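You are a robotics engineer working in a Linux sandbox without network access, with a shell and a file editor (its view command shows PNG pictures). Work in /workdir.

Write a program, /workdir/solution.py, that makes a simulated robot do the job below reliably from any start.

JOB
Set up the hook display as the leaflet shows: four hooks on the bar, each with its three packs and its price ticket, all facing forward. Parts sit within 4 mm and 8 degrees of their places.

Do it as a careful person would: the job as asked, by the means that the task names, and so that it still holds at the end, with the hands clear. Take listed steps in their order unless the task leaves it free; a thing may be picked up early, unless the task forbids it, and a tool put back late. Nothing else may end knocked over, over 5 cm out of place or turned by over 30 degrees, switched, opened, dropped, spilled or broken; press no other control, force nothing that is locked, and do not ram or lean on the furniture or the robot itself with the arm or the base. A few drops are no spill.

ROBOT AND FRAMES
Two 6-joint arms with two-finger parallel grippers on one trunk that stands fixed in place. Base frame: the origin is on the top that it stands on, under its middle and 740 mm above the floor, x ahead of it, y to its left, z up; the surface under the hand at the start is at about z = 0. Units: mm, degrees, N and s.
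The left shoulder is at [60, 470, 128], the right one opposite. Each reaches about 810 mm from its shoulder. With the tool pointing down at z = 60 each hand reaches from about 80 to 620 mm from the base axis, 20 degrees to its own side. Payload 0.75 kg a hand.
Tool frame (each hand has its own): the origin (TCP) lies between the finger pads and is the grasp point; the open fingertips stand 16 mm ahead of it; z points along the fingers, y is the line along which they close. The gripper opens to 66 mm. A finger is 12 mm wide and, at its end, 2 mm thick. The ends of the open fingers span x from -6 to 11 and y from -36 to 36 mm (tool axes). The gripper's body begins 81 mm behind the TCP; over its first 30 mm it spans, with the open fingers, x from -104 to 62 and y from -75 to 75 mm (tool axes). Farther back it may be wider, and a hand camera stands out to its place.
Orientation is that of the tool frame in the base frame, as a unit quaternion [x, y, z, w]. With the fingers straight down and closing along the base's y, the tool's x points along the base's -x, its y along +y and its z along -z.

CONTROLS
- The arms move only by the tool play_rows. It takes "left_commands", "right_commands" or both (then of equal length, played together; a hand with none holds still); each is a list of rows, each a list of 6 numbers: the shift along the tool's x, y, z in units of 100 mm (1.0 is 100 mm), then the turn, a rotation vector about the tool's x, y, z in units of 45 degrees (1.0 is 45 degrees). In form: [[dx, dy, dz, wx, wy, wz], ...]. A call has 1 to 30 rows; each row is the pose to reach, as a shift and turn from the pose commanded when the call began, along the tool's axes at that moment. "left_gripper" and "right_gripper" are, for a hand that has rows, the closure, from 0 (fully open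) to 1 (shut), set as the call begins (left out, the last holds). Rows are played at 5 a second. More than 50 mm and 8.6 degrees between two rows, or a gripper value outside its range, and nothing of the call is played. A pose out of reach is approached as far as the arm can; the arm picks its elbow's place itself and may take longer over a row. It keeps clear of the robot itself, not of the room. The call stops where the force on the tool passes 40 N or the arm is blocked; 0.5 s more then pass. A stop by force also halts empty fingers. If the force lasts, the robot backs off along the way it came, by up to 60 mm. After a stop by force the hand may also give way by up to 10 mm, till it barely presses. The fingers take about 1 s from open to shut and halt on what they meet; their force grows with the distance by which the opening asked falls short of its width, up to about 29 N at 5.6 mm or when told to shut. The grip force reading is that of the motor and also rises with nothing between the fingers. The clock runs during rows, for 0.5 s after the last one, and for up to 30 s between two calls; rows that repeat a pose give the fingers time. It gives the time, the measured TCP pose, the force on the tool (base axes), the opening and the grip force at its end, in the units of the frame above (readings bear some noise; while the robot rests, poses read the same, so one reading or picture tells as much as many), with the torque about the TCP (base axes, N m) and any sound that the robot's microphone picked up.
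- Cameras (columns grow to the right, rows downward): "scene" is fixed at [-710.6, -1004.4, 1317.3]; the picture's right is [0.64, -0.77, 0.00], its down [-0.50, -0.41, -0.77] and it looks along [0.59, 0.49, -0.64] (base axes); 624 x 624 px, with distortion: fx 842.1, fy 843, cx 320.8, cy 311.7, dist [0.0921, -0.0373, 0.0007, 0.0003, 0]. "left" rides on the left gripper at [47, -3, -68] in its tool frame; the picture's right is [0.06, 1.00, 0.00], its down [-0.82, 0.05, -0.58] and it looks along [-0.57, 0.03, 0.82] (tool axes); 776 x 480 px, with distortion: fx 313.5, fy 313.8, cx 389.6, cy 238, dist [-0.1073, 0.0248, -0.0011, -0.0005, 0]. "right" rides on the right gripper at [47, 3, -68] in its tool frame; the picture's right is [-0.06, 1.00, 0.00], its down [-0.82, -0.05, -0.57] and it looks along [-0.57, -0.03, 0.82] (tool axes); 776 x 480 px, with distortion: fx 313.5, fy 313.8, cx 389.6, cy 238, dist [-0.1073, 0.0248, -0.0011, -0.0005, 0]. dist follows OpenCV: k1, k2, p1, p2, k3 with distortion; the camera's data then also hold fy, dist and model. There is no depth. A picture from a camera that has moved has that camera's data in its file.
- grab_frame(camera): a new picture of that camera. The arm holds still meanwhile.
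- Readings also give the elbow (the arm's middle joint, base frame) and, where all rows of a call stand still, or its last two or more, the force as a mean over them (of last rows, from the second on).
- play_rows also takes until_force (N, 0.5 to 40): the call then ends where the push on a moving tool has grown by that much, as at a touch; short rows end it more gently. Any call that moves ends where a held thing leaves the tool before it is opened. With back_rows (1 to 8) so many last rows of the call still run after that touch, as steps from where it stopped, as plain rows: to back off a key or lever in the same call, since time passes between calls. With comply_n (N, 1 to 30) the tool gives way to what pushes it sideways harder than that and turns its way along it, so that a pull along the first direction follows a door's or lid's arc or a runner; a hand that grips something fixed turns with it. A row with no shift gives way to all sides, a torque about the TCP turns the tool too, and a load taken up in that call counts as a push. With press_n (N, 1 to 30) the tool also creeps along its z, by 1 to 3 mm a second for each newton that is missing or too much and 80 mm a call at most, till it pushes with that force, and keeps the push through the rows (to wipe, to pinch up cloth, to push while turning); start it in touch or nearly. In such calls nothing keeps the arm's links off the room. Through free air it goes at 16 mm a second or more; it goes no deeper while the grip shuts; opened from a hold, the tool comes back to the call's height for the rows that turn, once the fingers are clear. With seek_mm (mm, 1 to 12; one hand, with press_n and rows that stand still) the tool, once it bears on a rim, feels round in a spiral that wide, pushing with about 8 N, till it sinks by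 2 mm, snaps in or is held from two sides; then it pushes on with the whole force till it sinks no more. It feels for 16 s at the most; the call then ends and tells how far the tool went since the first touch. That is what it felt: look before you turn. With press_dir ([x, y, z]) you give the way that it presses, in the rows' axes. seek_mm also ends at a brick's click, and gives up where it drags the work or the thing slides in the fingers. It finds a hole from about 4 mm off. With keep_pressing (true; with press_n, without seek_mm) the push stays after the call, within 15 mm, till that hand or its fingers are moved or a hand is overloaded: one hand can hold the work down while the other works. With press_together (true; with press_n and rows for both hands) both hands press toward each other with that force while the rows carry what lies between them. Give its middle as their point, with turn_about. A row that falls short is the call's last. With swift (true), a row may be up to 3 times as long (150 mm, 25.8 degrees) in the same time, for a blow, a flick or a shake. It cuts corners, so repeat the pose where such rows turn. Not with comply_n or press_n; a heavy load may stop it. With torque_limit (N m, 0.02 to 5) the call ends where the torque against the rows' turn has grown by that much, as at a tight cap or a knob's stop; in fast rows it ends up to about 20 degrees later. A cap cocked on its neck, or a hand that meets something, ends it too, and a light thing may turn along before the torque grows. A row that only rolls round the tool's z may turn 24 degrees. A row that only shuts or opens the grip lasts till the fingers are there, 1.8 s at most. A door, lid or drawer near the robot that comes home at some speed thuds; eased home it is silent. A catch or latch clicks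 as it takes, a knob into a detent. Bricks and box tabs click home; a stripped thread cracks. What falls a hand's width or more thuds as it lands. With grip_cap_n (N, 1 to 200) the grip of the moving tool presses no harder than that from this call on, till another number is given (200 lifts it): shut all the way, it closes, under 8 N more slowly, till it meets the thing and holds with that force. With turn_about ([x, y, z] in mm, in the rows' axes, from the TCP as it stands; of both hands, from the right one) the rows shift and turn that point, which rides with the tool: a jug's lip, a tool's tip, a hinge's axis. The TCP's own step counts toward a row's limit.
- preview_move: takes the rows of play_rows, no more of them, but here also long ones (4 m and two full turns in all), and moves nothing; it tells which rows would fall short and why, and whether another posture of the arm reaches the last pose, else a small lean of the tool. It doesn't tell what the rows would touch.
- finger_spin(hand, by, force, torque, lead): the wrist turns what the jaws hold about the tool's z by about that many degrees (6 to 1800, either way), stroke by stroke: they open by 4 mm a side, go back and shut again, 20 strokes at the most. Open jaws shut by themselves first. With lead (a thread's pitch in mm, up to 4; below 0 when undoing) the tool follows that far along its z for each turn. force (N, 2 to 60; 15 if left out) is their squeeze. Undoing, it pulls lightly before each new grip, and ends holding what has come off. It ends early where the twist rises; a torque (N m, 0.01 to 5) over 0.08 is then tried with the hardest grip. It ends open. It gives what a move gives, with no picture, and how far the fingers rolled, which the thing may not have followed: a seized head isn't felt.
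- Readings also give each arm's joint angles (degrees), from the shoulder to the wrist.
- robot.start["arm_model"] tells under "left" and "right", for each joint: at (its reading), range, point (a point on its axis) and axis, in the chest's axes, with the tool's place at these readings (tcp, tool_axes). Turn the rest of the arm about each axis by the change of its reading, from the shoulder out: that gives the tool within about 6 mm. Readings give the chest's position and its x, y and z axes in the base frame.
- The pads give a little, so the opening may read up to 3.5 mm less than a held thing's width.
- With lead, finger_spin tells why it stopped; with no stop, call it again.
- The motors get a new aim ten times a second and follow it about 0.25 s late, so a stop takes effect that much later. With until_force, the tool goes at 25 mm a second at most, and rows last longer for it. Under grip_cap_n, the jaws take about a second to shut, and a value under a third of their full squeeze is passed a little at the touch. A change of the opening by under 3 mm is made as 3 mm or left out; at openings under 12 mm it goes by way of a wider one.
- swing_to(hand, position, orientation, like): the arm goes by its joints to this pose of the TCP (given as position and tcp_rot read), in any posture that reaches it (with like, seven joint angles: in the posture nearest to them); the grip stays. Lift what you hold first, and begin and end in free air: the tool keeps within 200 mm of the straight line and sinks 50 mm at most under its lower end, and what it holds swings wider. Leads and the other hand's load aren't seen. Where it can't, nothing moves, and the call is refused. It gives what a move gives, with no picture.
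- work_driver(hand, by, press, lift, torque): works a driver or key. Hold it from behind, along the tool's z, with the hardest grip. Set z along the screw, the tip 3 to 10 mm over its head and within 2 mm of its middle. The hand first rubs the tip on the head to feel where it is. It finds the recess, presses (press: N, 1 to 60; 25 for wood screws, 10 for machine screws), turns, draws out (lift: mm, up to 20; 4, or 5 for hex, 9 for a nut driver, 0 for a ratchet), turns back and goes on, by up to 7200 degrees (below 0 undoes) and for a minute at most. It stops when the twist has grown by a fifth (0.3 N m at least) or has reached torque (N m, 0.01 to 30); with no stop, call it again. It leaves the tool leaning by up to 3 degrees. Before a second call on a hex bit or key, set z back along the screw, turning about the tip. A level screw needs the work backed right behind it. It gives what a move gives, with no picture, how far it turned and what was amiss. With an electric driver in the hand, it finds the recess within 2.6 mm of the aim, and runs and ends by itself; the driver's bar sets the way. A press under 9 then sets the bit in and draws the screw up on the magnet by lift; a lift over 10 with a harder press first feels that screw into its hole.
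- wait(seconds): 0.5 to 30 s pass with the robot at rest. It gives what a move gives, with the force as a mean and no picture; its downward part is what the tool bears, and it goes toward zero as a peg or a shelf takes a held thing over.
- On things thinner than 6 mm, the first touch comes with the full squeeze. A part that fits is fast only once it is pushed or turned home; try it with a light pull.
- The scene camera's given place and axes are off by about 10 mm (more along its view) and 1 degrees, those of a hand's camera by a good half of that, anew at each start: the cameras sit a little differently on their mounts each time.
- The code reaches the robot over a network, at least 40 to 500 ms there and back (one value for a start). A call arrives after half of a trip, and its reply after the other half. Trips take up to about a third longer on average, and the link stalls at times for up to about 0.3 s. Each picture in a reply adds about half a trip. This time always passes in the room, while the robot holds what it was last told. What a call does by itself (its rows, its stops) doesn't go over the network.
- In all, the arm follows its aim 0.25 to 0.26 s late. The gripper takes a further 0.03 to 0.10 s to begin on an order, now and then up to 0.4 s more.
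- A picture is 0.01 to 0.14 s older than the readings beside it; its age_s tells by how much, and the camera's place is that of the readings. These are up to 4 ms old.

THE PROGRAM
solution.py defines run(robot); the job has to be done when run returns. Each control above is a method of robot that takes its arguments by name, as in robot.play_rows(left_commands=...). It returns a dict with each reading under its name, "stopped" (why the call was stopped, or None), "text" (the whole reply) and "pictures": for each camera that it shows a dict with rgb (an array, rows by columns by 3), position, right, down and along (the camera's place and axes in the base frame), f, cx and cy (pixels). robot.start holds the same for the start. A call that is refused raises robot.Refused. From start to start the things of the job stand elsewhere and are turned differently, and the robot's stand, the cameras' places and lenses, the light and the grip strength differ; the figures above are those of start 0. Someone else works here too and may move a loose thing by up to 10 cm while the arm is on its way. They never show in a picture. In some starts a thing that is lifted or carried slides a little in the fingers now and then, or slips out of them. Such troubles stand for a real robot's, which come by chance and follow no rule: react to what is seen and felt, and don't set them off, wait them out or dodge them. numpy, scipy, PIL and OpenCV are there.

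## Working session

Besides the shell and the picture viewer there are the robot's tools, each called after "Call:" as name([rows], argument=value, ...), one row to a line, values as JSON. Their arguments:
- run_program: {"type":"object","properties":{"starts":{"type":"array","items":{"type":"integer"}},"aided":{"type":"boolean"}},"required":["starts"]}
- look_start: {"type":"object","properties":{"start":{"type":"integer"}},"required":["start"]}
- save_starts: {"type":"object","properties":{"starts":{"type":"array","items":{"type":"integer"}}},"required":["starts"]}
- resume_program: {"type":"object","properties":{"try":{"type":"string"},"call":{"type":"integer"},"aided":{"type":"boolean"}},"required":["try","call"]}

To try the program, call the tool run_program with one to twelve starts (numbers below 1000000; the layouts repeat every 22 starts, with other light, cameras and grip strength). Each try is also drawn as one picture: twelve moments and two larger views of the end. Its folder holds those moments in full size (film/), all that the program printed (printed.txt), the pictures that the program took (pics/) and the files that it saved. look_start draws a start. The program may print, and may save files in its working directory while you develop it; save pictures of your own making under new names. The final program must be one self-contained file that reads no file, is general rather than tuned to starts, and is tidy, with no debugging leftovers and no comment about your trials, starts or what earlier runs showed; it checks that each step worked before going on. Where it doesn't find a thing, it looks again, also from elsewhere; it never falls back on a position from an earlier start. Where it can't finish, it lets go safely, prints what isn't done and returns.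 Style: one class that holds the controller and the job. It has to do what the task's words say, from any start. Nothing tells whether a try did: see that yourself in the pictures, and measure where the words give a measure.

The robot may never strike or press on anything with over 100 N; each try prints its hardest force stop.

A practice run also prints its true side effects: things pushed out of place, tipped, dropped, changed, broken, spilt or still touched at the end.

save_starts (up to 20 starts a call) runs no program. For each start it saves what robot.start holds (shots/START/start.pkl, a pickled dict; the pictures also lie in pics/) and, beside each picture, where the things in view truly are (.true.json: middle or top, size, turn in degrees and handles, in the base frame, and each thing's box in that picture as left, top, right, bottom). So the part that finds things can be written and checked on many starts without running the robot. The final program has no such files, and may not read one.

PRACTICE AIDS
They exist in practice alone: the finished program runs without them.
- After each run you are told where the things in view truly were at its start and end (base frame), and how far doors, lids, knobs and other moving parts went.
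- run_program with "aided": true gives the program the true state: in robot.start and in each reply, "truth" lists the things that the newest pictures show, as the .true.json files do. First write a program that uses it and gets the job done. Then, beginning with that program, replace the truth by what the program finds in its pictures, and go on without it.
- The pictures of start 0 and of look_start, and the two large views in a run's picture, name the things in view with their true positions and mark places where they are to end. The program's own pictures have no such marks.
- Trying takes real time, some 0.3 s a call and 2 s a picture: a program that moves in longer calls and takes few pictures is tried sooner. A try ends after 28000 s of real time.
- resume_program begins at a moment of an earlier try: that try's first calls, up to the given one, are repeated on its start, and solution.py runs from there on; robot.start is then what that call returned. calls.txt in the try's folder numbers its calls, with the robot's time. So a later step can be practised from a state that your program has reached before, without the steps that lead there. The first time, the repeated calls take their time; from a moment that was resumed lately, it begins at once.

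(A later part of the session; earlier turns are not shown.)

```bash
cd /workdir && cat src/f_job.py | head -700
```

```text
# ------------------------------------------------------------------------------------------ job

class Setback(Exception):
    """A step did not work out; the job goes on from what is seen then."""


class Job:
    """The controller of both arms, and the job that it does with them."""

    def __init__(self, robot):
        self.robot = robot
        self.dice = np.random.default_rng(0)
        self.arms = [Arm(name, robot.start) for name in ('left', 'right')]
        self.bench = None
        self.knocks = 0  # moves that were stopped by force
        self.drags = 0  # tries to drag a ticket along the table

    def other(self, arm):
        return self.arms[arm is self.arms[0]]

    # ---------------------------------------------------------------------------------- motion

    def play(self, arm, poses, **options):
        """Commands some poses, one a row."""
        for k in range(0, len(poses), 20):
            batch = poses[k:k + 20]
            rows = [[*p[:3, 3] / 100, *turn_of(p) / 45] for p in inverse(arm.aim) @ batch]
            try:
                reply = self.robot.play_rows(**{arm.name + '_commands': rows}, **options)
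            except self.robot.Refused as refusal:
                raise Setback(f'a move of the {arm.name} arm was refused') from refusal
            arm.aim, stop = batch[-1], reply['stopped']
            self.note(reply)
            if stop or 'out of reach' in reply['text']:
                for each in self.arms if stop else [arm]:
                    each.lose_aim()
                self.knocks += bool(stop) and 'left the tool' not in stop
                self.check_load(arm)
                raise Setback(f'the {arm.name} arm {"was stopped" if stop else "fell short"}')
        self.check_load(arm)

    def note(self, reply):
        for arm in self.arms:
            arm.note(reply)
            if arm.load:
                arm.load.pose = arm.tool @ inverse(arm.grip.tool)

    def check_load(self, arm):
        """Notices when the load has slipped out of the fingers, or nearly so."""
        part = arm.load
        if part and arm.width < arm.grip.least:
            self.note(self.robot.wait(seconds=1.5))
            if arm.width > 0.6:
                arm.grip = arm.grip.slid(arm.width)
                self.look(arm)
                raise Setback(f'a {part.kind} slid in the {arm.name} hand')
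            arm.load = None
            self.bench.forget(part)
            self.set_fingers(arm, arm.grip.opening)
            raise Setback(f'a {part.kind} slipped out of the {arm.name} hand')

    def follow(self, arm, path, touching=False):
        """Leads the joints through some angles, making up for their sag and friction."""
        ways, turned, poses = np.zeros(6), arm.angles, [arm.aim]
        for joints in path:
            ways = np.where(abs(joints - turned) > 0.08, np.sign(joints - turned), ways)
            turned = np.where((joints - turned) * ways > 0, joints, turned)
            last, goal = poses[-1], arm.command(joints, ways)
            step = difference(goal, last)
            count = int(max(np.linalg.norm(step[:3]) / 48, np.linalg.norm(step[3:]) / 8.4)) + 1
            poses += [between(last, goal, (k + 1) / count) for k in range(count)]
        self.play(arm, poses[1:])
        if np.linalg.norm(difference(arm.frames(path[-1])[5], arm.read)) > 25:
            arm.lose_aim()
            raise Setback(f'the {arm.name} arm is not where it was sent')
        if not touching:
            arm.learn_lag(ways)

    @staticmethod
    def eased(rows):
        """Shares of a move that takes so many rows at full speed, begun and ended gently."""
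        steps = np.r_[0.4, np.ones(int(rows)), 0.4]
        return np.cumsum(steps) / steps.sum()

    def swing(self, arm, waypoints):
        """Goes from one set of joint angles to the next; at half the pace once it has knocked into something."""
        path, a, pace = [], arm.angles, np.array([42, 7.8]) / (2 if self.knocks else 1)
        for b in waypoints:
            tools = [arm.frames(a + (b - a) * share)[5] for share in np.linspace(0, 1, 6)]
            steps = np.array([difference(p, q) for p, q in zip(tools, tools[1:])]).reshape(-1, 2, 3)
            path += [a + (b - a) * share for share in self.eased(5 * (np.linalg.norm(steps, axis=2) / pace).max())]
            a = b
        self.follow(arm, path)

    def go(self, arm, goal):
        """Goes to some joint angles by a clear route."""
        room = Room(self.bench.obstacles() + self.other(arm).bodies())
        waypoints = None if goal is None else route(arm, arm.angles, goal, room, self.dice)
        if waypoints is None:
            raise Setback(f'the {arm.name} arm finds no clear route')
        arm.away = True
        self.swing(arm, waypoints)
        arm.away = goal is not arm.parked

    def travel(self, arm, goal):
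        """The same, with the other arm out of the way unless that holds something."""
        other = self.other(arm)
        if other.away and not other.load:
            self.go(other, other.parked)
        self.go(arm, goal)

    def glide(self, arm, tools, pace=14, touching=False):
        """Moves the tool along straight lines, by so many mm a row."""
        path, a = [], arm.read
        for b in map(arm.reading_for, tools):
            rows = np.linalg.norm(difference(b, a) * [1, 1, 1, 3, 3, 3]) / pace
            path += [arm.joints(between(a, b, share)) for share in self.eased(rows)]
            a = b
        self.follow(arm, path, touching)

    def settle(self, arm, tool, within, point=(0, 0, 0)):
        """Brings a point of the tool to within some mm of its place, along each base axis. Every joint
        that is moved stops a little off its aim, so only those that matter are. Returns the miss."""
        weights = np.r_[np.ones(3) / within, np.ones(3) * 0.5]
        for attempt in range(12):
            miss = difference(tool, arm.tool, point)
            if np.linalg.norm(miss * weights) < 0.9 + attempt / 10 or attempt == (11 if np.linalg.norm(miss) < 5 else 3):
                break
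            levers = leverage(arm.read[:3, :3] @ point) @ arm.levers(arm.angles)[0] * weights[:, None]
            choices = []
            for used in list(itertools.product((0, 1), repeat=6))[1:]:
                step = np.linalg.solve((levers * used).T @ (levers * used) + np.eye(6) * 0.02,
                                       (levers * used).T @ (miss * weights))
                choices.append((np.sum((levers @ step - miss * weights) ** 2) + np.sum((0.12 * levers * used) ** 2)
                                + 9 * np.sum((abs(step) < 0.09) * used), step))
            self.follow(arm, [arm.angles + min(choices, key=lambda choice: choice[0])[1]])
        return difference(tool, arm.tool, point)[:3]

    def set_fingers(self, arm, width, squeeze=200):
        self.play(arm, [arm.aim], grip_cap_n=squeeze, **{arm.name + '_gripper': 1 - width / 66})

    # --------------------------------------------------------------------------------- looking

    def photograph(self, arm):
        view = View(self.robot.grab_frame(camera=arm.name)['pictures'][arm.name], arm.gains)
        arm.read, arm.view = view.pose @ inverse(arm.stated_mount), view
        view.riders = arm.riders()
        return view

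    def look(self, arm):
        """Takes a picture and learns what it can from it."""
        view = self.photograph(arm)
        if arm.load:
            self.bench.find_in_hand(view, arm)
            view.riders.append((arm.load.shape, inverse(arm.grip.tool @ arm.mount)))
        view.pose = arm.tool @ arm.mount
        self.bench.study(view, arm)
        if arm.load:
            arm.load.pose = arm.tool @ inverse(arm.grip.tool)
        return view

    def find_camera(self, arm):
        """Measures the camera's place on the hand from how it sees the fingers. Returns whether that worked."""
        view, tips = self.photograph(arm), [Body(*finger) for finger in fingers(arm.width)]
        view.riders = []
        for attempt in range(30):
            view.pose = shifted(arm.stated_mount, self.dice.normal(size=3) * min(3 * attempt, 9))
            view.loosen([8, 8, 8, 0.4, 0.4, 0.4], arm.stated_mount)
            if [hunt(view, view, tips) for _ in range(2)][-1] > 0.95:
                arm.mount = view.pose
                return True
        return False

    def get_ready(self):
        """Measures each camera's place with the fingers held before the wall, then finds the stand."""
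        for arm in self.arms:
            self.swing(arm, [arm.parked])
            for tilt in (65, 75, 55):
                self.swing(arm, [arm.joints(pose((390, arm.side * 330, 340), pointing(0, tilt)))])
                if self.find_camera(arm):
                    break
            self.swing(arm, [arm.parked])
        for k, arm in itertools.product(range(3), self.arms):
            self.swing(arm, [arm.joints(arm.overviews[k])])
            view = self.photograph(arm)
            view.pose = arm.tool @ arm.mount
            origin = Bench.find_stand(view, arm.tool[:3, 3])
            if origin is not None:
                self.bench, arm.away = Bench(origin, self.arms, self.dice), True
                self.bench.study(view, arm)
                return True
            self.swing(arm, [arm.parked])
        return False

    def take_bearings(self, arm):
        """Learns afresh how an arm's readings err, from a picture of the whole stand."""
        arm.forget_errors()
        for tool in arm.overviews:
            joints = arm.reach(shifted(tool, self.bench.origin * Y))
            if joints is not None:
                self.travel(arm, joints)
                if self.look(arm).located:
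                    break
        arm.misses = 0

    def outlooks(self, arm, points, heading=180, tilts=(-25, 30), ranges=(230, 420)):
        """Some poses of the tool, within reach, in which its camera is aimed at these points."""
        tools = []
        for target in self.dice.choice(points, 600):
            axes = pointing(self.dice.uniform(-heading, heading), self.dice.uniform(*tilts))
            ray = axes @ unit(np.array([self.dice.uniform(-0.7, -0.1), self.dice.uniform(-0.3, 0.3), 1]))
            tool = pose(target - ray * self.dice.uniform(*ranges) - axes @ arm.mount[:3, 3], axes)
            if HEADROOM + 25 < tool[2, 3] < 400 and len(tools) < 50 and arm.slack(arm.joints(tool)) > 4:
                tools.append(tool)
        return tools

    def vantage(self, choices, points, then=None):
        """Of some tool poses for each arm, the arm and the joint angles that give the best view of
        some points, for the least travel to there and on to where the arm is to go then."""
        holders = [body for arm in self.arms if arm.load for body in arm.bodies()]
        bodies, options = self.bench.things() + holders, []
        for arm, tools in choices.items():
            view = copy.copy(arm.view)
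            view.riders = arm.riders()
            for tool in tools:
                view.pose, joints = tool @ arm.mount, arm.joints(tool)
                effort = travel_length(arm.angles, joints) + 700 * self.other(arm).away
                if then is not None:
                    effort += 3 * travel_length(joints, then)
                options.append((self.bench.coverage(view, points, bodies).mean() / (1500 + effort), arm, tool))
        room, holder = Room(self.bench.obstacles()), Room(holders)
        for gain, arm, tool in sorted(options, key=lambda option: -option[0]):
            joints = arm.reach(tool)
            if gain > 0 and joints is not None:
                placed = arm.laden(joints)
                if height(placed) == HEADROOM and room.clear(placed, 18) and holder.clear(placed, 60):
                    return arm, joints
        return None, None

    def survey(self):
        """Looks about till every part is found and has been seen well, or looking brings no more."""
        bench = self.bench
        for count in range(36):
            for arm in self.arms:
                if arm.misses > 1:
                    self.take_bearings(arm)
            unsure, missing = [part for part in bench.parts if part.unsure], bench.missing()
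            points = [bench.cells] + [part.surroundings() for part in unsure]
            if count % 3 == 2 and any(kind.name == 'ticket' for kind in missing):
                points += [apply(at, Z * 35) for at in bench.sockets()] * 6
            weights, points = bench.unseen * bool(missing), np.vstack(points)
            if not unsure and weights.sum() < 2:
                break
            weights = np.r_[weights, [4] * (len(points) - len(weights))]
            points = self.dice.choice(points, 300, p=weights / weights.sum())
            unread = next((part for part in unsure if part.trusted), None)
            choices = {arm: [tool for tool in self.outlooks(arm, points) if not unread or unread.shows_face(tool @ arm.mount)]
                       for arm in self.arms}
            arm, joints = self.vantage(choices, points)
            if arm is None:
                break
            self.travel(arm, joints)
            view = self.look(arm)
            for part in unsure:
                telling = not part.trusted or part.shows_face(view.pose)
                part.looks += bench.coverage(view, part.middle[None], [])[0] * telling + 0.15
            bench.unseen *= 0.95

    # -------------------------------------------------------------------------------- planning

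    def source(self, part, bodies=None):
        bodies = self.bench.obstacles(part) if bodies is None else bodies
        for arm in self.arms:
            if arm.load is part:
                return Station(part.shape, [part.pose], bodies + arm.bodies()[1:])
        return Station(part.shape, way_up(part, bodies), bodies + self.bench.beyond(part), allowance=part.allowance)

    def target(self, slot, part):
        return Station(part.shape, slot.way(), self.bench.obstacles(part), slot, slot.failures)

    def pickups(self, part, bodies=None):
        """The ways to get hold of a part, as the beginnings of moves."""
        for arm in self.arms:
            if arm.load is part:
                return [Move(0, arm, part, arm.grip, ())]
        source = self.source(part, bodies)
        return [Move(grip.cost + 0.6 * self.other(arm).away + part.failures + part.misgiving(grip), arm, part, grip,
                     (source,)) for arm in self.arms for grip in part.kind.grips + part.grips if source.way]

    def awkwardness(self, part, bodies):
        """What it costs to get hold of a part among some bodies."""
        move = cheapest(self.pickups(part, bodies), 5)
        return move.cost - part.failures if move else np.inf

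    def examine(self, part):
        """Searches for further grips if the usual ones leave little room at a part. If none leaves
        enough, less has to do."""
        lasting = self.bench.lasting(part)
        for bodies, bearable in ((lasting, 3.5), (self.bench.obstacles(part), 9)):
< truncated lines 302-434 >
...norm((other.middle - self.bench.middle)[:2])

        others = [p for p in self.bench.loose() if p is not part and p.slot is None and p.moves < 4 and distance(p) < 150]
        if any(feasible(self.pickups(part))):
            return next(filter(None, (self.relay(p, self.bench.middle) for p in sorted(others, key=distance))), None)
        return None

    def unblock(self, part, margin=np.inf):
        """A move that clears away a neighbour which keeps the hand from a part, or from those grips on it
        that come within a margin of the best."""
        def choices(*gone):
            moves = feasible(self.pickups(part, self.bench.obstacles(part, *gone)))
            return sum(move.cost < best + margin for move in itertools.islice(moves, 6))

        best = self.awkwardness(part, self.bench.lasting(part)) + part.failures
        neighbours = sorted((p for p in self.bench.loose() if p is not part and p.kind.name != 'ticket' and p.moves < 4),
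                            key=lambda p: np.linalg.norm(p.middle - part.middle))[:4]
        now = choices()
        if choices(*neighbours) > now:
            for count in (1, 2, 3, 4):
                for gone in itertools.combinations(neighbours, count):
                    if choices(*gone) > now:
                        move = next(filter(None, (self.relay(p, part.middle) for p in gone)), None)
                        if move:
                            return move
        return None

    def ways_out(self, part):
        """The best ways, with their costs, along which a flat ticket could be dragged to where a hand has more room."""
        def freedom(at):
            tools = [pose(at[:3, 3] + Z * 18, pointing(*lean)) for lean in itertools.product(range(0, 360, 30), (0, 25))]
            return np.mean([any(arm.slack(arm.joints(tool)) > 4 and room.clear(arm.links(tool, 46), 4)
                                for arm in self.arms) for tool in tools])

        room, ways = Room(self.bench.obstacles(part) + [self.bench.display]), []
        for far, heading in itertools.product((60, 110, 160, 210), range(0, 360, 30)):
            end = shifted(part.pose, turn(Z * heading) @ X * far)
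            met = (body for at in stepped([part.pose, end], 8)[2:] for _, body in room.gaps([(part.shape, at)], 1))
            if self.bench.on_table(end[:3, 3] - X * 60) and not any(met) and (share := freedom(end)) > 0.15:
                ways.append((8 * (1 - share) + far / 200, [shifted(end, Z * 12), end, part.pose]))
        return sorted(ways, key=lambda entry: entry[0])[:8]

    def dig_out(self, part):
        """A move that takes off a pack which hangs in the way to a part, or that drags a flat ticket
        out of a tight place."""
        @functools.cache
        def stations(*gone):
            return [Station(part.shape, way, bench.obstacles(part, *gone), cost=cost + 2 * len(gone)) for cost, way in ways]

        bench, moves = self.bench, []
        hung = [slot.part for slot in bench.slots[::-1] if slot.filled and slot.kind.name == 'pack']
        source, packs = self.source(part, bench.obstacles(part, *hung)), Room(hung)
        if part.flat and self.drags < 6:
            ways, grips, margin = self.ways_out(part), touches(part), 4
        elif not part.flat and source.way and any(np.linalg.norm(pack.middle - part.middle) < 200 for pack in hung):
            for arm in self.arms * (not part.stuck):
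                part.grips += source.improvise(arm, part.kind.holds, self.dice)
            ways, grips, margin = [(0, source.way)], part.kind.grips + part.grips, 25
        else:
            return None
        for arm, grip in itertools.product(self.arms, grips):
            tool = part.pose @ grip.tool
            if arm.slack(arm.joints(tool)) > 2 and source.rooms[0].clear(links := arm.links(tool, grip.opening), 2):
                met = [pack for _, pack in packs.gaps(links, margin) if pack]
                gone = [pack for pack in hung if any(p.kind is pack.kind and p.middle[0] >= pack.middle[0] for p in met)]
                moves += [Move(grip.cost + part.misgiving(grip) + station.cost, arm, part, grip, (station,))
                          for station in stations(*gone) if all(pack.moves < 5 for pack in gone)]
        move = cheapest(moves, 30)
        part.stuck = move is not None
        for pack in hung if move else ():
            if pack not in move.stations[0].bodies:
                return self.relay(pack, part.middle - X * 160)
        return move if part.flat else None

    def is_stuck(self, part):
        """Whether a part has to be dug out. A flat ticket has to if the fingers cannot get it, or if
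        packs are about to cover it."""
        if part.stuck or len(part.snags) > 2:
            return True
        beneath = gap(part.shape, shifted(part.pose, Z * 100), DISPLAY, self.bench.display.pose, 10) < 10
        return part.flat and (beneath and self.due()[0].kind.name == 'pack' or not any(feasible(self.pickups(part))))

    def in_the_way(self, part):
        """Whether a loose part would hinder the display, or be hard to reach once that is full."""
        bench = self.bench
        if part.kind.name == 'ticket' and not part.stuck or part.failures > 5:
            return False
        distance = gap(part.shape, part.pose, DISPLAY, bench.display.pose, 150)
        if distance < 42 or part.stuck:
            return True
        if not part.reachable and (distance < 150 or part.middle[0] > bench.origin[0]):
            part.reachable = not part.grips and self.awkwardness(part, bench.fixed + bench.bounds + [bench.display]) < 3.5
            return not part.reachable and not any(slot.filled for slot in bench.steps[1])
        return False

    def due(self):
        """The empty slots of the leaflet's first unfinished step."""
        for step in self.bench.steps:
            slots = [slot for slot in step if slot.failures < 6 and self.bench.is_open(slot)]
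            if slots:
                return slots
        return []

    def next_move(self, slots):
        """What hinders is cleared away first; then the parts that are due go to their slots."""
        held = [arm.load for arm in self.arms if arm.load]
        loose = [part for part in self.bench.loose() if part.moves < 7 and not held]
        hindering = sorted(filter(self.in_the_way, loose), key=lambda part: (part.failures, -part.middle[2]))
        wanted = sorted((part for part in held or loose if any(slot.kind is part.kind for slot in slots)),
                        key=lambda part: part.failures + part.moves)
        deliver = functools.partial(self.delivery, slots=slots)
        deliver_well = functools.partial(deliver, bearable=4.5)
        pass_on = functools.partial(self.relay, makeshift=False)
        direct = ((deliver_well, [wanted]), (pass_on, [part for part in wanted if part.kind.name != 'ticket']),
                  (self.handover, [part for part in wanted if len(part.snags) < 4 or not held]), (deliver, [wanted]))
        for planner, parts in (*direct, (self.relay, held)) if held else (
                (self.dig_out, filter(self.is_stuck, loose)),
                (self.examine, hindering), (deliver_well, [hindering] * (len(hindering) == 1)),
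                (functools.partial(self.unblock, margin=1), [part for part in hindering if part.grips]),
                (self.clear_away, hindering), (self.unblock, hindering), *direct,
                (self.examine, wanted), (self.unblock, wanted),
                (self.relay, [part for part in wanted if not part.moves or part.pose[2, 2] < 0.9]),
                (self.clear_middle, wanted), (self.relay, wanted), (self.dig_out, wanted)):
            move = next(filter(None, map(planner, parts)), None)
            if move:
                return move
        return None

    # -------------------------------------------------------------------------------- handling

    def approach(self, arm, part, grip, tool):
        """The grip, the part's way up and the hand's way in, for the part as it was last seen. A grip
        that was searched for is refined from how the tool is turned. A part that has no room to turn
        square in the fingers leaves the way the hand came."""
        if part not in self.bench.parts:
            raise Setback(f'a {part.kind} is not where it was')
        source = self.source(part)
        if source.way is None:
            raise Setback(f'a {part.kind} is caught')
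        if grip.hold:
            grip = grip.hold.grip(grip.shares, (inverse(part.pose) @ tool)[:3, :3])
            for step in (1, 1, 2, 1):
                if source.rate(arm, grip) + 0.1 * grip.skew < 8:
                    grip = source.polish(arm, grip, step, self.dice)[1]
        outside = source.way_in(arm, grip)
        if outside is None:
            raise Setback(f'the hand no longer fits at a {part.kind}')
        if grip.skew > 10 and not source.rooms[0].clear([(part.shape, source.way[0] @ grip.tool @ inverse(grip.other))], 0):
            return grip, way_up(part, source.bodies, (outside - part.pose @ grip.tool)[:3, 3]) or source.way, outside
        return grip, source.way, outside

    def take(self, arm, part, grip):
        """Looks at a part from afar and from near, grips it and lifts it."""
        grip, way, outside = self.approach(arm, part, grip, part.pose @ grip.tool)
        near, giver, slot = arm.reach(outside), self.other(arm), part.slot
        tools = [shifted(outside, Z * up - outside[:3, 2] * back) for back in (20, 50, 80, 110, 140) for up in (0, 40)]
        tools += [arm.frames(near - [0, back, 0, 0, 0, 0])[5] for back in (10, 16)]
        tools += self.outlooks(arm, part.surroundings(), tilts=(-25, 60 if giver.load else 30))
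        if abs(arm.width - 66) > 3:
            self.set_fingers(arm, 66)
        _, joints = self.vantage({arm: tools}, part.surroundings(), near)
        if joints is not None:
            self.travel(arm, joints)
            self.look(arm)
        for _ in range(3):
            grip, way, outside = self.approach(arm, part, grip, outside)
            if abs(arm.width - grip.opening) > 3:
                self.set_fingers(arm, grip.opening)
            self.travel(arm, arm.reach(outside))
            before, part.nearest = part.pose, np.inf
            view = self.look(arm)
            grip, way, outside = self.approach(arm, part, grip, outside)
            if part.seen == view.number and np.linalg.norm(difference(part.pose, before)) < 7:
                break
        else:
            if not giver.load:
                self.bench.forget(part)
            raise Setback(f'a {part.kind} does not show clearly')
        self.grasp(arm, part, grip, outside)
        if giver.load:
            self.let_go(giver, Station(part.shape, way, self.bench.obstacles() + arm.bodies()[1:]))
        else:
            self.lift(arm, way, slot)
        self.look(arm)

    def lift(self, arm, way, slot):
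        """Draws the load free along its way up. One that does not come along is left where it was."""
        part, tools = arm.load, [shifted(arm.tool, (at - way[-1])[:3, 3]) for at in way[::-1]]
        try:
            self.glide(arm, tools[1:])
            if np.linalg.norm(difference(tools[-1], arm.tool)) > 15:
                raise Setback(f'a {part.kind} is held fast')
        except Setback:
            if arm.load:
                self.glide(arm, tools[:1], touching=True)
                self.let_go(arm, Station(part.shape, way[-1:], self.bench.obstacles(), slot))
                part.moves += 1
            raise

    def grasp(self, arm, part, grip, outside):
        """Goes in from a pose outside and closes the fingers on a part. Fingertips that are to be
        near the table are set down on it."""
        tool = part.pose @ grip.tool
        above = shifted(tool, Z * max(3 - lowest(hand(tool, grip.opening)), 0))
        self.glide(arm, [outside, above] if np.linalg.norm(difference(outside, arm.tool)) > 4 else [above])
        if np.linalg.norm(self.settle(arm, above, 1.6)) < 5:
            if above[2, 3] > tool[2, 3]:
                self.glide(arm, [between(above, tool, 1.8)], 3, True)
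            self.set_fingers(arm, 0, part.kind.squeeze(grip))
        if not grip.least < arm.width < grip.width + 2.5:
            self.set_fingers(arm, grip.opening)
            self.glide(arm, [outside])
            part.question()
            self.look(arm)
            raise Setback(f'the fingers missed a {part.kind}')
        arm.load, arm.grip = part, grip.closed(inverse(arm.tool) @ tool, arm.width)
        if part.slot:
            part.slot.part, part.slot = None, None

    def let_go(self, arm, station):
        """Opens the fingers and draws the hand back."""
        part, grip = arm.load, copy.copy(arm.grip)
        outside, tool = station.way_in(arm, grip), station.way[-1] @ grip.tool
        arm.load = None
        part.leave(station.slot)
        self.set_fingers(arm, grip.opening, part.kind.squeeze(grip))
        self.glide(arm, [shifted(arm.tool, -28 * tool[:3, 2] if outside is None else (outside - tool)[:3, 3])])

    def drag(self, arm, part, grip, way):
        """Sets the shut fingertips on a flat ticket and draws it along the table. It is then looked for anew."""
        outside, end, above = (at @ grip.tool for at in way)
        self.drags += 1
        self.set_fingers(arm, 0)
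        self.travel(arm, arm.reach(outside))
        self.look(arm)
        self.glide(arm, [above])
        self.settle(arm, above, 2)
        self.glide(arm, [shifted(tool, Z * -10) for tool in (above, end)], 7, True)
        self.glide(arm, [outside])
        if part in self.bench.parts:
            part.pose = way[1]
            self.bench.forget(part)

    def keep_watch(self, arm):
        """Brings the other hand to where its camera faces this one's load."""
        watcher, part = self.other(arm), arm.load
        self.set_fingers(watcher, 66)
        points = apply(part.pose, part.kind.skin[part.kind.normals[:, 0] < -0.9][::6] * 1.3 - X * 2)
        tools = [tool for _ in range(5) for tool in self.outlooks(watcher, points, 50, (20, 80), (190, 340))
                 if part.shows_face(tool @ watcher.mount, 0.6)]
        joints = self.vantage({watcher: tools}, points)[1]
        if joints is not None:
            self.go(watcher, joints)

    def find_load(self, arm):
        """Whether the pictures show just how the load is held. For a ticket, that takes the other hand's camera."""
        part, watcher, view = arm.load, self.other(arm), self.look(arm)
        for attempt in range(4 if part.kind.name == 'ticket' else 0):
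            if attempt or not watcher.away:
                self.keep_watch(arm)
            view = self.look(watcher)
            if part.seen == view.number:
                break
        return part.seen == view.number

    def reassess(self, arm, station):
        """Looks at the load and at where it is to go. Returns that station as it is then known."""
```

```bash
cd /workdir && dev/build.sh && sed -n 700,940p src/f_job.py
```

```text
        """Looks at the load and at where it is to go. Returns that station as it is then known."""
        part, slot = arm.load, station.slot
        if slot is None:
            self.look(arm)
        elif not self.find_load(arm):
            arm.grip = arm.grip.slid(arm.width)
            raise Setback(f'the {part.kind} does not show in the hand')
        elif part.kind is HOOKS and not arm.view.located:
            self.take_bearings(arm)
            raise Setback('the bar is not where it was expected')
        station = Station(part.shape, slot.way() if slot else station.way, self.bench.obstacles(), slot)
        free = self.bench.is_open(slot) if slot else station.rooms[0].clear([(part.shape, station.way[0])], 10)
        if not free or station.way_in(arm, arm.grip) is None:
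            raise Setback(f'the {part.kind} cannot be put down as it is held')
        return station

    def put(self, arm, station):
        """Brings the load to a slot, a spot or the other hand, lets go of it there and looks at it."""
        part, slot, taking = arm.load, station.slot, station.taking
        self.travel(arm, arm.reach(station.way[0] @ arm.grip.tool))
        for _ in range(4):
            station = self.reassess(arm, station)
            miss = np.linalg.norm(difference(station.way[0], part.pose, part.shape.middle))
            if miss < 6:
                break
            if miss < 15:
                self.carry(arm, station.way[:1])
            else:
                self.travel(arm, arm.reach(station.way[0] @ arm.grip.tool))
        if taking:
            self.take(taking.arm, part, taking.grip)
            return
        if slot:
            self.mount(arm, slot)
        else:
            self.set_down(arm, station.way[-1])
        self.let_go(arm, station)
        self.look(arm)

    def carry(self, arm, way, within=None):
        """Moves the load through some poses of its own. Returns by how much it misses the last."""
        if np.linalg.norm(difference(way[0], arm.load.pose)[3:]) > 25:
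            raise Setback(f'the {arm.load.kind} has turned in the hand')
        self.glide(arm, [at @ arm.grip.tool for at in way], 10)
        return self.align(arm, way[-1], within)

    def align(self, arm, at, within=None):
        """By how much the load misses a pose, after it was brought to within some mm of it."""
        tool, point = at @ arm.grip.tool, apply(inverse(arm.grip.tool), arm.load.kind.point)
        return difference(tool, arm.tool, point)[:3] if within is None else self.settle(arm, tool, within, point)

    def lower(self, arm, at, rise):
        """Moves the load slowly to some mm above a pose. Returns how much higher it stays."""
        self.glide(arm, [at @ pose(Z * rise) @ arm.grip.tool], 3, True)
        return -self.align(arm, at @ pose(Z * rise))[2]

    def set_down(self, arm, at):
        """Sets the load on the table."""
        self.carry(arm, [shifted(at, Z * 6)], 2.5)
        self.lower(arm, shifted(at, Z * -1.5), 0)
        arm.load.pose = pose(arm.load.pose[:3, 3] * [1, 1, 0] + at[:3, 3] * Z, at[:3, :3])

    def shed(self, arm):
        """Gets rid of the load: on a free spot if one can be reached from the parking place, else
        near that, wherever it can be brought down lowest."""
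        def sunk(tool):
            while (joints := arm.reach(shifted(tool, Z * -3))) is not None and room.clear(arm.laden(joints), 2):
                tool = shifted(tool, Z * -3)
            return tool

        self.go(arm, arm.parked)
        part, room = arm.load, Room(self.bench.obstacles())
        part.failures += 1
        if part.failures < 6 and (move := self.relay(part)):
            self.put(arm, move.stations[0])
            return
        above = min((shifted(arm.tool, (x, y, 0)) for x in (0, 50, 100) for y in (0, 60, -60, 120, -120)),
                    key=lambda tool: sunk(tool)[2, 3])
        arm.away = True
        self.glide(arm, [above, sunk(above)])
        self.let_go(arm, Station(part.shape, [part.pose], self.bench.obstacles()))

    def mount(self, arm, slot):
        """Fits the load into a slot, or else backs out along the way it came."""
        part, slot.visited = arm.load, True
        try:
            {'hook': self.seat, 'pack': self.thread, 'ticket': self.insert}[part.kind.name](arm, slot)
        except Setback:
            if arm.load:
                way = slot.way()
                far = np.linalg.norm(np.array(way + [part.pose])[:, :3, 3] - way[-1][:3, 3], axis=1)
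                back = way[max(np.sum(far > far[-1]) - 1, 0)::-1]
                self.carry(arm, [pose(at[:3, 3], part.pose[:3, :3]) for at in back], 3)
            raise

    def seat(self, arm, slot):
        """Lowers a hook into its notch on the bar."""
        way = slot.way()
        for _ in range(4):
            self.carry(arm, way[1:2], 2)
            self.look(arm)
            self.align(arm, way[1], (1, 0.8, 3))
            if self.lower(arm, way[2], 8) < 4:
                self.fine_tune(arm, slot)
                self.look(arm)
                if arm.load.pose[2, 3] < way[2][2, 3] + 2.5:
                    return
        raise Setback('a hook does not go onto the bar')

    def thread(self, arm, slot):
        """Slides a pack along the prong to its place."""
        way = slot.way()
        self.align(arm, way[0], (4, 1.5, 1.5))
        for stage in (way[1:3], way[3:4]):
            if np.linalg.norm(self.carry(arm, stage)) > 6:
                raise Setback('a pack does not go onto the prong')
        self.look(arm)
        self.fine_tune(arm, slot)

    def fine_tune(self, arm, slot):
        """Brings a hook to the very middle of its notch, or a pack to its very place along the prong."""
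        end = slot.way()[-1]
        if slot.kind is HOOKS:
            self.carry(arm, [shifted(end, Z * 3)], (3, 0.5, 3))
            self.lower(arm, end, -1.5)
        else:
            self.carry(arm, [end], (0.5, 1.8, 1.5))

    def insert(self, arm, slot):
        """Sticks a ticket into its hook. It taps about till the stem sinks in, while the other hand watches."""
        target = self.target(slot, arm.load)
        for tap in range(24):
            self.carry(arm, slot.way()[1:2])
            if tap % 3 == 0:
                self.reassess(arm, target)
            end = slot.way()[-1] @ pose(self.dice.normal(size=3) * (1, 1.3, 0) * min(tap / 12, 0.9))
            if np.linalg.norm(self.carry(arm, [end @ pose(Z * 16)], (0.8, 0.8, 2))) > 5:
                break
            if all(self.lower(arm, end, rise) < stuck for rise, stuck in ((9, 2), (5, 3), (-1, 6))):
                if self.find_load(arm) and np.linalg.norm(self.align(arm, slot.way()[-1])) < 5:
                    return
        raise Setback('a ticket does not go into its hook')

    def correct(self, slot):
        """Takes hold of a part that sits too far off its place, and sets it right. Packs on the
        same prong give way to the fingers. A ticket is drawn out, to be stuck in anew."""
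        part = slot.part
        slot.adjustments += 1
        if part.kind.name == 'ticket':
            if move := cheapest(self.pickups(part)):
                self.take(move.arm, part, move.grip)
            return
        mates = [other for other in self.bench.parts if other.placed and other.kind is part.kind and slot.hook]
        station = Station(part.shape, [part.pose], self.bench.obstacles(part, *mates), slot)
        move = cheapest([Move(grip.cost + travel_length(arm.angles, arm.joints(part.pose @ grip.tool)) / 100,
                              arm, part, grip, (station,)) for arm in self.arms for grip in part.kind.firm])
        if move:
            arm, outside = move.arm, station.way_in(move.arm, move.grip)
            self.set_fingers(arm, move.grip.opening)
            self.travel(arm, arm.reach(outside))
            part.nearest = np.inf
            self.look(arm)
            if slot.filled and slot.astray(self.bench.covered(slot)):
                self.grasp(arm, part, move.grip, outside)
                try:
                    self.carry(arm, [shifted(part.pose, Z * 3)])
                    self.look(arm)
                    self.fine_tune(arm, slot)
                finally:
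                    if arm.load:
                        self.let_go(arm, station)
                self.look(arm)

    # ------------------------------------------------------------------------------------ work

    def advance(self):
        """Makes one move toward the finished display. False once there is none left to make."""
        bench, holder = self.bench, next((arm for arm in self.arms if arm.load), None)
        if not holder:
            self.survey()
            for slot in bench.astray():
                self.correct(slot)
                return True
        slots = self.due()
        if not slots:
            return False
        move = self.next_move(slots)
        if move is None:
            if holder:
                self.shed(holder)
            else:
                bench.start_over(slots)
            return True
        station = move.stations[0]
        try:
            if move.grip.width == 0:
                self.drag(move.arm, move.part, move.grip, station.way)
                return True
            if not move.arm.load:
                self.take(move.arm, move.part, move.grip)
            if station.way_in(move.arm, copy.copy(move.arm.grip)) is not None:
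                self.put(move.arm, station)
        except Setback:
            (station.slot if move.arm.load and station.slot else move.part).failures += 1
            move.part.snags.append(move.grip)
            raise
        return True

    def work(self):
        for _ in range(120):
            try:
                if self.knocks > 3 or not self.advance():
                    break
            except Setback as setback:
                print(f'Setback: {setback}.')

    def finish(self):
        """Puts down what is still held, gets the hands clear and tells how things stand."""
        for arm in sorted(self.arms, key=lambda arm: not arm.load) * 7:
            try:
                if arm.load:
                    self.shed(arm)
                if arm.away:
                    self.go(arm, arm.parked)
            except Setback as setback:
                print(f'Setback: {setback}.')
        undone = [slot.name for slot in self.bench.slots if not slot.done]
        print('Not done: ' + ', '.join(undone) + '.' if undone else 'The display is set up.')

    def run(self):
        if not self.get_ready():
            print('Not done: the stand is nowhere to be seen.')
            return
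        self.work()
        self.bench.doubt_all()
        self.work()
        self.finish()


def run(robot):
    Job(robot).run()
```

```bash
cd /workdir && cat dev/devjob.py; cat dev/ev.sh dev/lg.sh
```

```text
import sys,os; sys.path.insert(0,'/workdir/dev'); sys.path.insert(0,'/workdir')
os.environ['OPENBLAS_NUM_THREADS']='1'
import core
from core import *
from cal import draw, grid
import pickle,time,io,traceback
cv2.setNumThreads(1)
np.set_printoptions(suppress=True,linewidth=220,precision=1)
CHAOS=np.random.default_rng(1); G={}; COUNT=collections.Counter(); CAP=dict(calls=1400,real=6600); T_START=time.time()
for k in [HOOKS,*PACKS.values(),*TICKETS.values()]:
    G['k'+str(k)]=k; G['s'+str(k)]=k.shape
for n,v in list(vars(core).items()):
    if isinstance(v,Shape): G.setdefault('g'+n,v)
for n,(sh,*_) in FIXTURES.items(): G['f'+n]=sh
for n,sh in enumerate(SIDES): G['side%d'%n]=sh
for n,sh in FINGERS.items(): G['F%d'%n]=sh
IDS={id(v):k for k,v in G.items()}
class P(pickle.Pickler):
    def persistent_id(s,o): return IDS.get(id(o))
class U(pickle.Unpickler):
    def persistent_load(s,k): return G[k]
def light(v):
    if v is None: return None
    v=copy.copy(v); v.rgb=v.smooth=v.paint=v.tint=v.valid=None; v._ridges={}; return v
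def rest_of(part):
    for k,rest in enumerate(part.kind.rests):
        for twin in (part.pose, part.pose @ HALF_TURN)[:2 if part.kind.colour else 1]:
            if angle(rest[2, :3], twin[2, :3]) < 4.5 and abs(rest[2, 3] - twin[2, 3]) < 8: return k
Bench.rest_of=staticmethod(rest_of)
GAINS={}
def gains_of(run):
    import json
    for n in('left','right'):
        p=json.load(open(f'/workdir/runs/{run}/pics/000_{n}.json')); p['rgb']=cv2.imread(f'/workdir/runs/{run}/pics/000_{n}.png')[...,::-1]
        GAINS[n]=View(p).white_balance()
    return GAINS
def upgrade(s):
    s.bench.middle=X*(s.bench.origin[0]-215)
    for a in s.arms:
        a.limits=np.array([[-164,164],[-81.7,78.2],[15,155.7],[-164,164],[14,115],[-164,164.]])
        vars(a).setdefault('misses',0); vars(a).setdefault('overviews',[pose((x,a.side*y,330),pointing(a.side*h,8)) for x,y,h in ((190,210,-40),(160,90,-15),(250,330,-65))])
        vars(a).setdefault('gains',GAINS.get(a.name,1))
        vars(a).setdefault('away',getattr(s,'busy',None) is a)
    for x in s.bench.slots: vars(x).setdefault('adjustments',0); vars(x).setdefault('visited',True); vars(x).setdefault('sightings',collections.deque(maxlen=5))
    vars(s).setdefault('knocks',0); vars(s).setdefault('drags',0); s.bench.bounds=Bench(s.bench.origin,s.arms,s.dice).bounds
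    for p in s.bench.parts:
        for k,v in vars(Part(p.kind,p.pose)).items(): vars(p).setdefault(k,v)
class Rob:
    """counts calls"""
    def __init__(s,r): s.r=r; s.start=r.start; s.n=0; s.last=r.start; s.t=0; s.truth=r.start.get('truth')
    def __getattr__(s,k):
        if k=='Refused': return s.r.Refused
        def f(**kw):
            if s.n>CAP['calls'] or time.time()-T_START>CAP['real']: raise SystemError('dev cap')
            rep=getattr(s.r,k)(**kw); s.n+=1; s.t=rep.get('t',s.t); s.last=rep
            if rep.get('truth'): s.truth=rep['truth']
            if s.n==3: open('keys.txt','w').write(repr({k:v for k,v in rep.items() if k not in ('pictures','truth')}))
            extra=[l for l in rep.get('text','').split('\n') if any(w in l.lower() for w in ('sound','thud','click','heard','short','stop','fell')) and 'stops so far' not in l]
            if extra or rep.get('stopped'): open('log.txt','a').write(f'[{s.n} t{s.t:.0f}] REPLY {rep.get("stopped")} {extra}\n')
            return rep
        return f
class Dev(Job):
    def __init__(s,robot):
        Job.__init__(s,Rob(robot)); s.setup()
    def setup(s):
        s.f=open('log.txt','a'); s.t0=time.time(); os.makedirs('ov',exist_ok=True); os.makedirs('st',exist_ok=True)
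    def log(s,*a):
        print(f'[{s.robot.n} t{s.robot.t:.0f} r{time.time()-s.t0:.0f} c{time.process_time():.0f}]',*a,file=s.f,flush=True)
    def state(s):
        views=[a.view for a in s.arms]
        for a in s.arms: a.view=light(a.view)
        b=io.BytesIO(); P(b).dump({k:v for k,v in vars(s).items() if k not in('robot','f','t0','pending')})
        for a,v in zip(s.arms,views): a.view=v
        return b.getvalue()
    def save(s,name): open(f'st/{name}.pkl','wb').write(s.state())
    @classmethod
    def load(c,data,robot=None,n=0):
        if isinstance(data,str) and 'runs/' in data: gains_of(data.split('/')[-3])
        s=c.__new__(c); vars(s).update(U(io.BytesIO(open(data,'rb').read() if isinstance(data,str) else data)).load())
        s.robot=robot
        if s.bench: upgrade(s)
        if robot is not None:
            s.robot=Rob(robot); s.robot.n=n; s.setup()
        View.numbers=itertools.count(10000+n)
        return s
    def photograph(s,arm):
        st=s.state()
        v=Job.photograph(s,arm); pic=dict(s.robot.last['pictures'][arm.name])
        pic['rgb']=cv2.imencode('.png',np.ascontiguousarray(pic['rgb']))[1]
        pickle.dump((arm.name,pic,st,s.robot.last.get('truth')),open(f'st/look{s.robot.n:04d}.pkl','wb'))
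        return v
    def look(s,arm):
        before=list(s.bench.parts); g=arm.grip.tool if arm.load else None; t=time.process_time(); op=s.other(arm).load and s.other(arm).load.pose
        v=Job.look(s,arm); B=s.bench
        msg=f'look {arm.name} {time.process_time()-t:.1f}s loc={int(v.located)} {difference(v.pose,v.anchor,v.pivot) if v.located else ""} unseen={B.unseen.sum():.0f}'
        if arm.load: msg+=f' inhand={difference(inverse(arm.grip.tool),inverse(g),g[:3,3])} w={arm.width}'
        o=s.other(arm)
        if o.load: msg+=f' watch={difference(o.load.pose,op,o.load.kind.point)} {o.load.seen==v.number}'
        for p in B.parts:
            if p not in before: msg+=f'\n     + {p.kind} {p.middle} rest={B.rest_of(p)} yaw={bearing(p.pose[:3,0]):.0f}'
        for p in before:
            if p not in B.parts: msg+=f'\n     - {p.kind} {p.middle}'
        s.log(msg)
        bodies=B.things()[:4]+[p for p in B.parts if p is not arm.load]
        im=draw(v,bodies,gain=1.3)
        if arm.load:
            w=copy.copy(v); w.pose=arm.tool@arm.mount; w.riders=v.riders[:3]; im=draw(w,[arm.load],im=im)
        cv2.putText(im,str(s.robot.n),(8,24),0,.8,(0,255,255),2)
        cv2.imwrite(f'ov/{s.robot.n:04d}.jpg',im,[1,88])
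        return v
    def settle(s,arm,tool,within,point=(0,0,0)):
        n=s.robot.n; m0=difference(tool,arm.tool,point)
        m=Job.settle(s,arm,tool,within,point)
        s.log(f'  settle({within}) {m0} -> {difference(tool,arm.tool,point)} in {s.robot.n-n} F={np.array(s.robot.last.get(arm.name+"_contact_force",0))}'); return m
    def carry(s,arm,way,within=None):
        m=Job.carry(s,arm,way,within)
        s.log(f'  carry to {way[-1][:3,3]} miss {m} F={np.array(s.robot.last.get(arm.name+"_contact_force",0))}'); return m
    def lower(s,arm,at,rise):
        m=Job.lower(s,arm,at,rise)
        s.log(f'  lower to {at[:3,3]} +{rise} miss {s.align(arm,at@pose(Z*rise))} F={np.array(s.robot.last.get(arm.name+"_contact_force",0))}'); return m
    def correct(s,slot):
        s.log('CORRECT',slot.name,slot.error()); p=slot.part; Job.correct(s,slot)
        s.log('  CORRECTED',slot.name,slot.filled and slot.error(),s.true_of(p))
    drops={}
    def follow(s,arm,path,touching=False):
        k=arm.load and arm.load.kind.name
        if k and len(path)>9 and s.drops.get(k,0)>0 and not s.other(arm).load and CHAOS.random()<s.odds and getattr(s,'going',0):
            n=CHAOS.integers(2,len(path)); s.drops[k]-=1; Job.follow(s,arm,path[:n],True)
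            s.log('INJECTED DROP MOVE',arm.load.kind,arm.load.middle-s.bench.origin)
            for g in (0,1): s.note(s.robot.play_rows(**{arm.name+'_commands':[[0]*6]*2,arm.name+'_gripper':g}))
            s.check_load(arm); path=path[n:]
        Job.follow(s,arm,path,touching)
    def go(s,arm,goal):
        s.going=1
        try: Job.go(s,arm,goal)
        finally: s.going=0
    def take_bearings(s,arm):
        s.log('BEARINGS ready',arm.name,arm.misses); Job.take_bearings(s,arm)
    def shed(s,arm):
        s.log('SHED MOVE',arm.name,arm.load.kind); Job.shed(s,arm)
    def finish(s):
        Job.finish(s)
        for x in s.bench.slots: s.log('FINAL',x.name,x.filled and x.error(),x.done)
    def next_move(s,slots):
        t=time.process_time(); m=Job.next_move(s,slots)
        if m is None:
            s.log('NO MOVE for',[x.name for x in slots],'missing',list(map(str,s.bench.missing()))); COUNT['nomove']+=1
            if COUNT['nomove']>8: raise SystemError('dev cap')
        else:
            st=m.stations[0]
            s.log(f'MOVE {m.arm.name} {m.part.kind} {m.part.middle} -> {st.slot.name if st.slot else st.way[-1][:3,3]}{" HANDOVER" if st.taking else ""} cost {m.cost:.1f} approach {m.grip.tool[:3,2].round(1)} closing {m.grip.tool[:3,1].round(1)} plan {time.process_time()-t:.1f}s')
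        return m
    def take(s,arm,part,grip):
        Job.take(s,arm,part,grip); s.log('  took',part.kind,'w',arm.width); s.save(f'{s.robot.n:04d}')
    def put(s,arm,station):
        p=arm.load; Job.put(s,arm,station)
        if station.taking: return
        s.log('  PUT',p.kind,p.middle,'err',difference(p.pose,p.slot.nominal if p.slot else station.way[-1],p.shape.middle),'seen',p.seen==arm.view.number,s.true_of(p))
    def true_of(s,p):
        T=s.robot.last.get('truth')
        if not T: return ''
        t=min(T,key=lambda t:np.linalg.norm(t['centre']-p.middle)); return f"| true {t['name']} {t['centre']} yaw {t['yaw']} tilt {t.get('tilt')}"
    def advance(s):
        s.save(f'{s.robot.n:04d}')
        try: return Job.advance(s)
        except Setback as e:
            s.log('SETBACK',e); COUNT[str(e)]+='slipped' not in str(e)
            if COUNT[str(e)]>4 or sum(COUNT.values())>12: raise SystemError('dev cap')
            raise
    def get_ready(s):
        ok=Job.get_ready(s); s.log('ready',ok,s.bench and s.bench.origin,[difference(a.mount,a.stated_mount) for a in s.arms]); return ok
def drop_at(j,x,y,z,yaws=(0,),tilt=0):
    arm=next(a for a in j.arms if a.load); room=Room(j.bench.obstacles())
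    for yaw in yaws:
        q=arm.reach(pose(j.bench.origin+(x,y,z),turn(Z*yaw)@turn(Y*tilt))@arm.grip.tool)
        if q is not None and room.clear(arm.laden(q),5): break
    else: raise SystemError('no pose')
    j.travel(arm,q); j.log('INJECTED DROP MOVE',arm.load.middle-j.bench.origin)
    for g in (0.3,1): j.note(j.robot.play_rows(**{arm.name+'_commands':[[0]*6]*4,arm.name+'_gripper':g}))
    name=arm.load.kind.colour+' price'
    try: j.check_load(arm)
    except Setback as e: j.log('SETBACK',e)
    T=j.robot.grab_frame(camera=arm.name)['truth']; j.log('DROPPED MOVE',[(t['centre'],t['yaw'],t.get('tilt')) for t in T if name in t['name']])
#!/bin/bash
# ev.sh run [from] [to] : events
grep -E "MOVE|SETBACK|REPLY|CORRECT|Error|ready" /workdir/runs/$1/log.txt | grep -v "None ..stops so far[^]]*N.]" | awk -v a=${2:-0} -v b=${3:-99999} '{n=substr($1,2)+0} n>=a&&n<=b' | sed -E 's/ r[0-9]+ c[0-9]+//; s/ +/ /g; s/\[ /[/g; s/\(the readings.*//; s/; the commanded.*//; s/approach/a/; s/closing/c/; s/([0-9]{2})\.[0-9]?/\1/g' | cut -c1-${W:-150}
#!/bin/bash
# lg.sh run from to : full log
awk -v a=$2 -v b=$3 '/^\[/{n=substr($1,2)+0} n>=a&&n<=b' /workdir/runs/$1/log.txt | grep -v "None ..stops so far[^]]*N.]" | sed -E 's/ t[0-9]+ r[0-9]+ c[0-9]+//; s/ +/ /g; s/\[ /[/g; s/ \]/]/g; s/ unseen=0//' | cut -c1-${W:-170}
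```

Call:
resume_program(try="041_start213", call=771, aided=true)

```text
start 213: the program ran to its end; ended at 1759 s after 70 calls; force stops 0; side effects: none; picture: runs/045_start213/film.png
truly, at the start (base frame, mm): green price ticket middle [412.0, -428.0, 27.0], turned -90.0 degrees; scourer pack middle [-32.0, -340.0, 52.0], turned 1.0 degrees; scourer pack middle [142.0, 70.0, 52.0], turned 99.0 degrees; scourer pack middle [375.0, -21.0, 52.0], turned -70.0 degrees; display hook middle [494.0, 321.0, 23.0], turned 76.0 degrees; blue price ticket middle [412.0, -332.0, 27.0], turned -90.0 degrees; rim block pack middle [386.0, 82.0, 62.0], turned 50.0 degrees; rim block pack middle [248.0, -36.0, 62.0], turned 172.0 degrees; rim block pack middle [340.0, 384.0, 62.0], turned -102.0 degrees; display hook middle [420.0, 501.0, 23.0], turned 156.0 degrees; red price ticket middle [468.0, -428.0, 27.0], turned -90.0 degrees; lint sheet pack middle [232.0, -274.0, 67.0], turned 172.0 degrees; lint sheet pack middle [522.0, 190.0, 67.0], turned -161.0 degrees; display hook middle [261.0, 61.0, 23.0], turned -1.0 degrees; yellow price ticket middle [468.0, -332.0, 27.0], turned -90.0 degrees; drain stick pack middle [300.0, 510.0, 57.0], turned 32.0 degrees
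truly, at the end (base frame, mm): display hook middle [384.0, 120.0, 196.0], turned -90.0 degrees; green price ticket middle [434.0, 120.0, 232.0], turned -90.0 degrees; scourer pack middle [355.0, 120.0, 147.0], turned -90.0 degrees; display hook middle [384.0, -59.0, 196.0], turned -90.0 degrees; blue price ticket middle [433.0, 30.0, 232.0], turned -89.0 degrees; rim block pack middle [410.0, 31.0, 137.0], turned -90.0 degrees; rim block pack middle [382.0, 31.0, 137.0], turned -90.0 degrees; rim block pack middle [354.0, 31.0, 137.0], turned -90.0 degrees; display hook middle [384.0, 31.0, 196.0], turned -90.0 degrees; red price ticket middle [433.0, -59.0, 232.0], turned -90.0 degrees; lint sheet pack middle [410.0, -59.0, 132.0], turned -90.0 degrees; lint sheet pack middle [354.0, -60.0, 132.0], turned -90.0 degrees; lint sheet pack middle [383.0, -59.0, 132.0], turned -90.0 degrees; display hook middle [384.0, -150.0, 196.0], turned -90.0 degrees; yellow price ticket middle [434.0, -150.0, 232.0], turned -90.0 degrees; drain stick pack middle [355.0, -150.0, 142.0], turned -90.0 degrees
The display is set up.
```

```bash
cd /workdir; dev/ev.sh 045_start213; cat runs/045_start213/printed.txt | head -20
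```

```text
[773 t1633] INJECTED DROP MOVE [-34 90 241]
[774 t1635] REPLY None ['heard: thud']
[777 t1641] SETBACK a blue ticket slipped out of the left hand
[778 t1641] DROPPED MOVE [([126, 76, 23], 179, 180)]
[789 t1663] MOVE right blue ticket [125 69 23] -> [190 5.3 193 ] HANDOVER cost 4.5 a [0. -0.5 0.9] c [1. 0. 0.] plan 1.3s
[815 t1708] MOVE left blue ticket [189 14 192] -> blue ticket cost 1.0 a [-0. -0.5 -0.9] c [1. -0. -0.] plan 0.0s
The display is set up.
```

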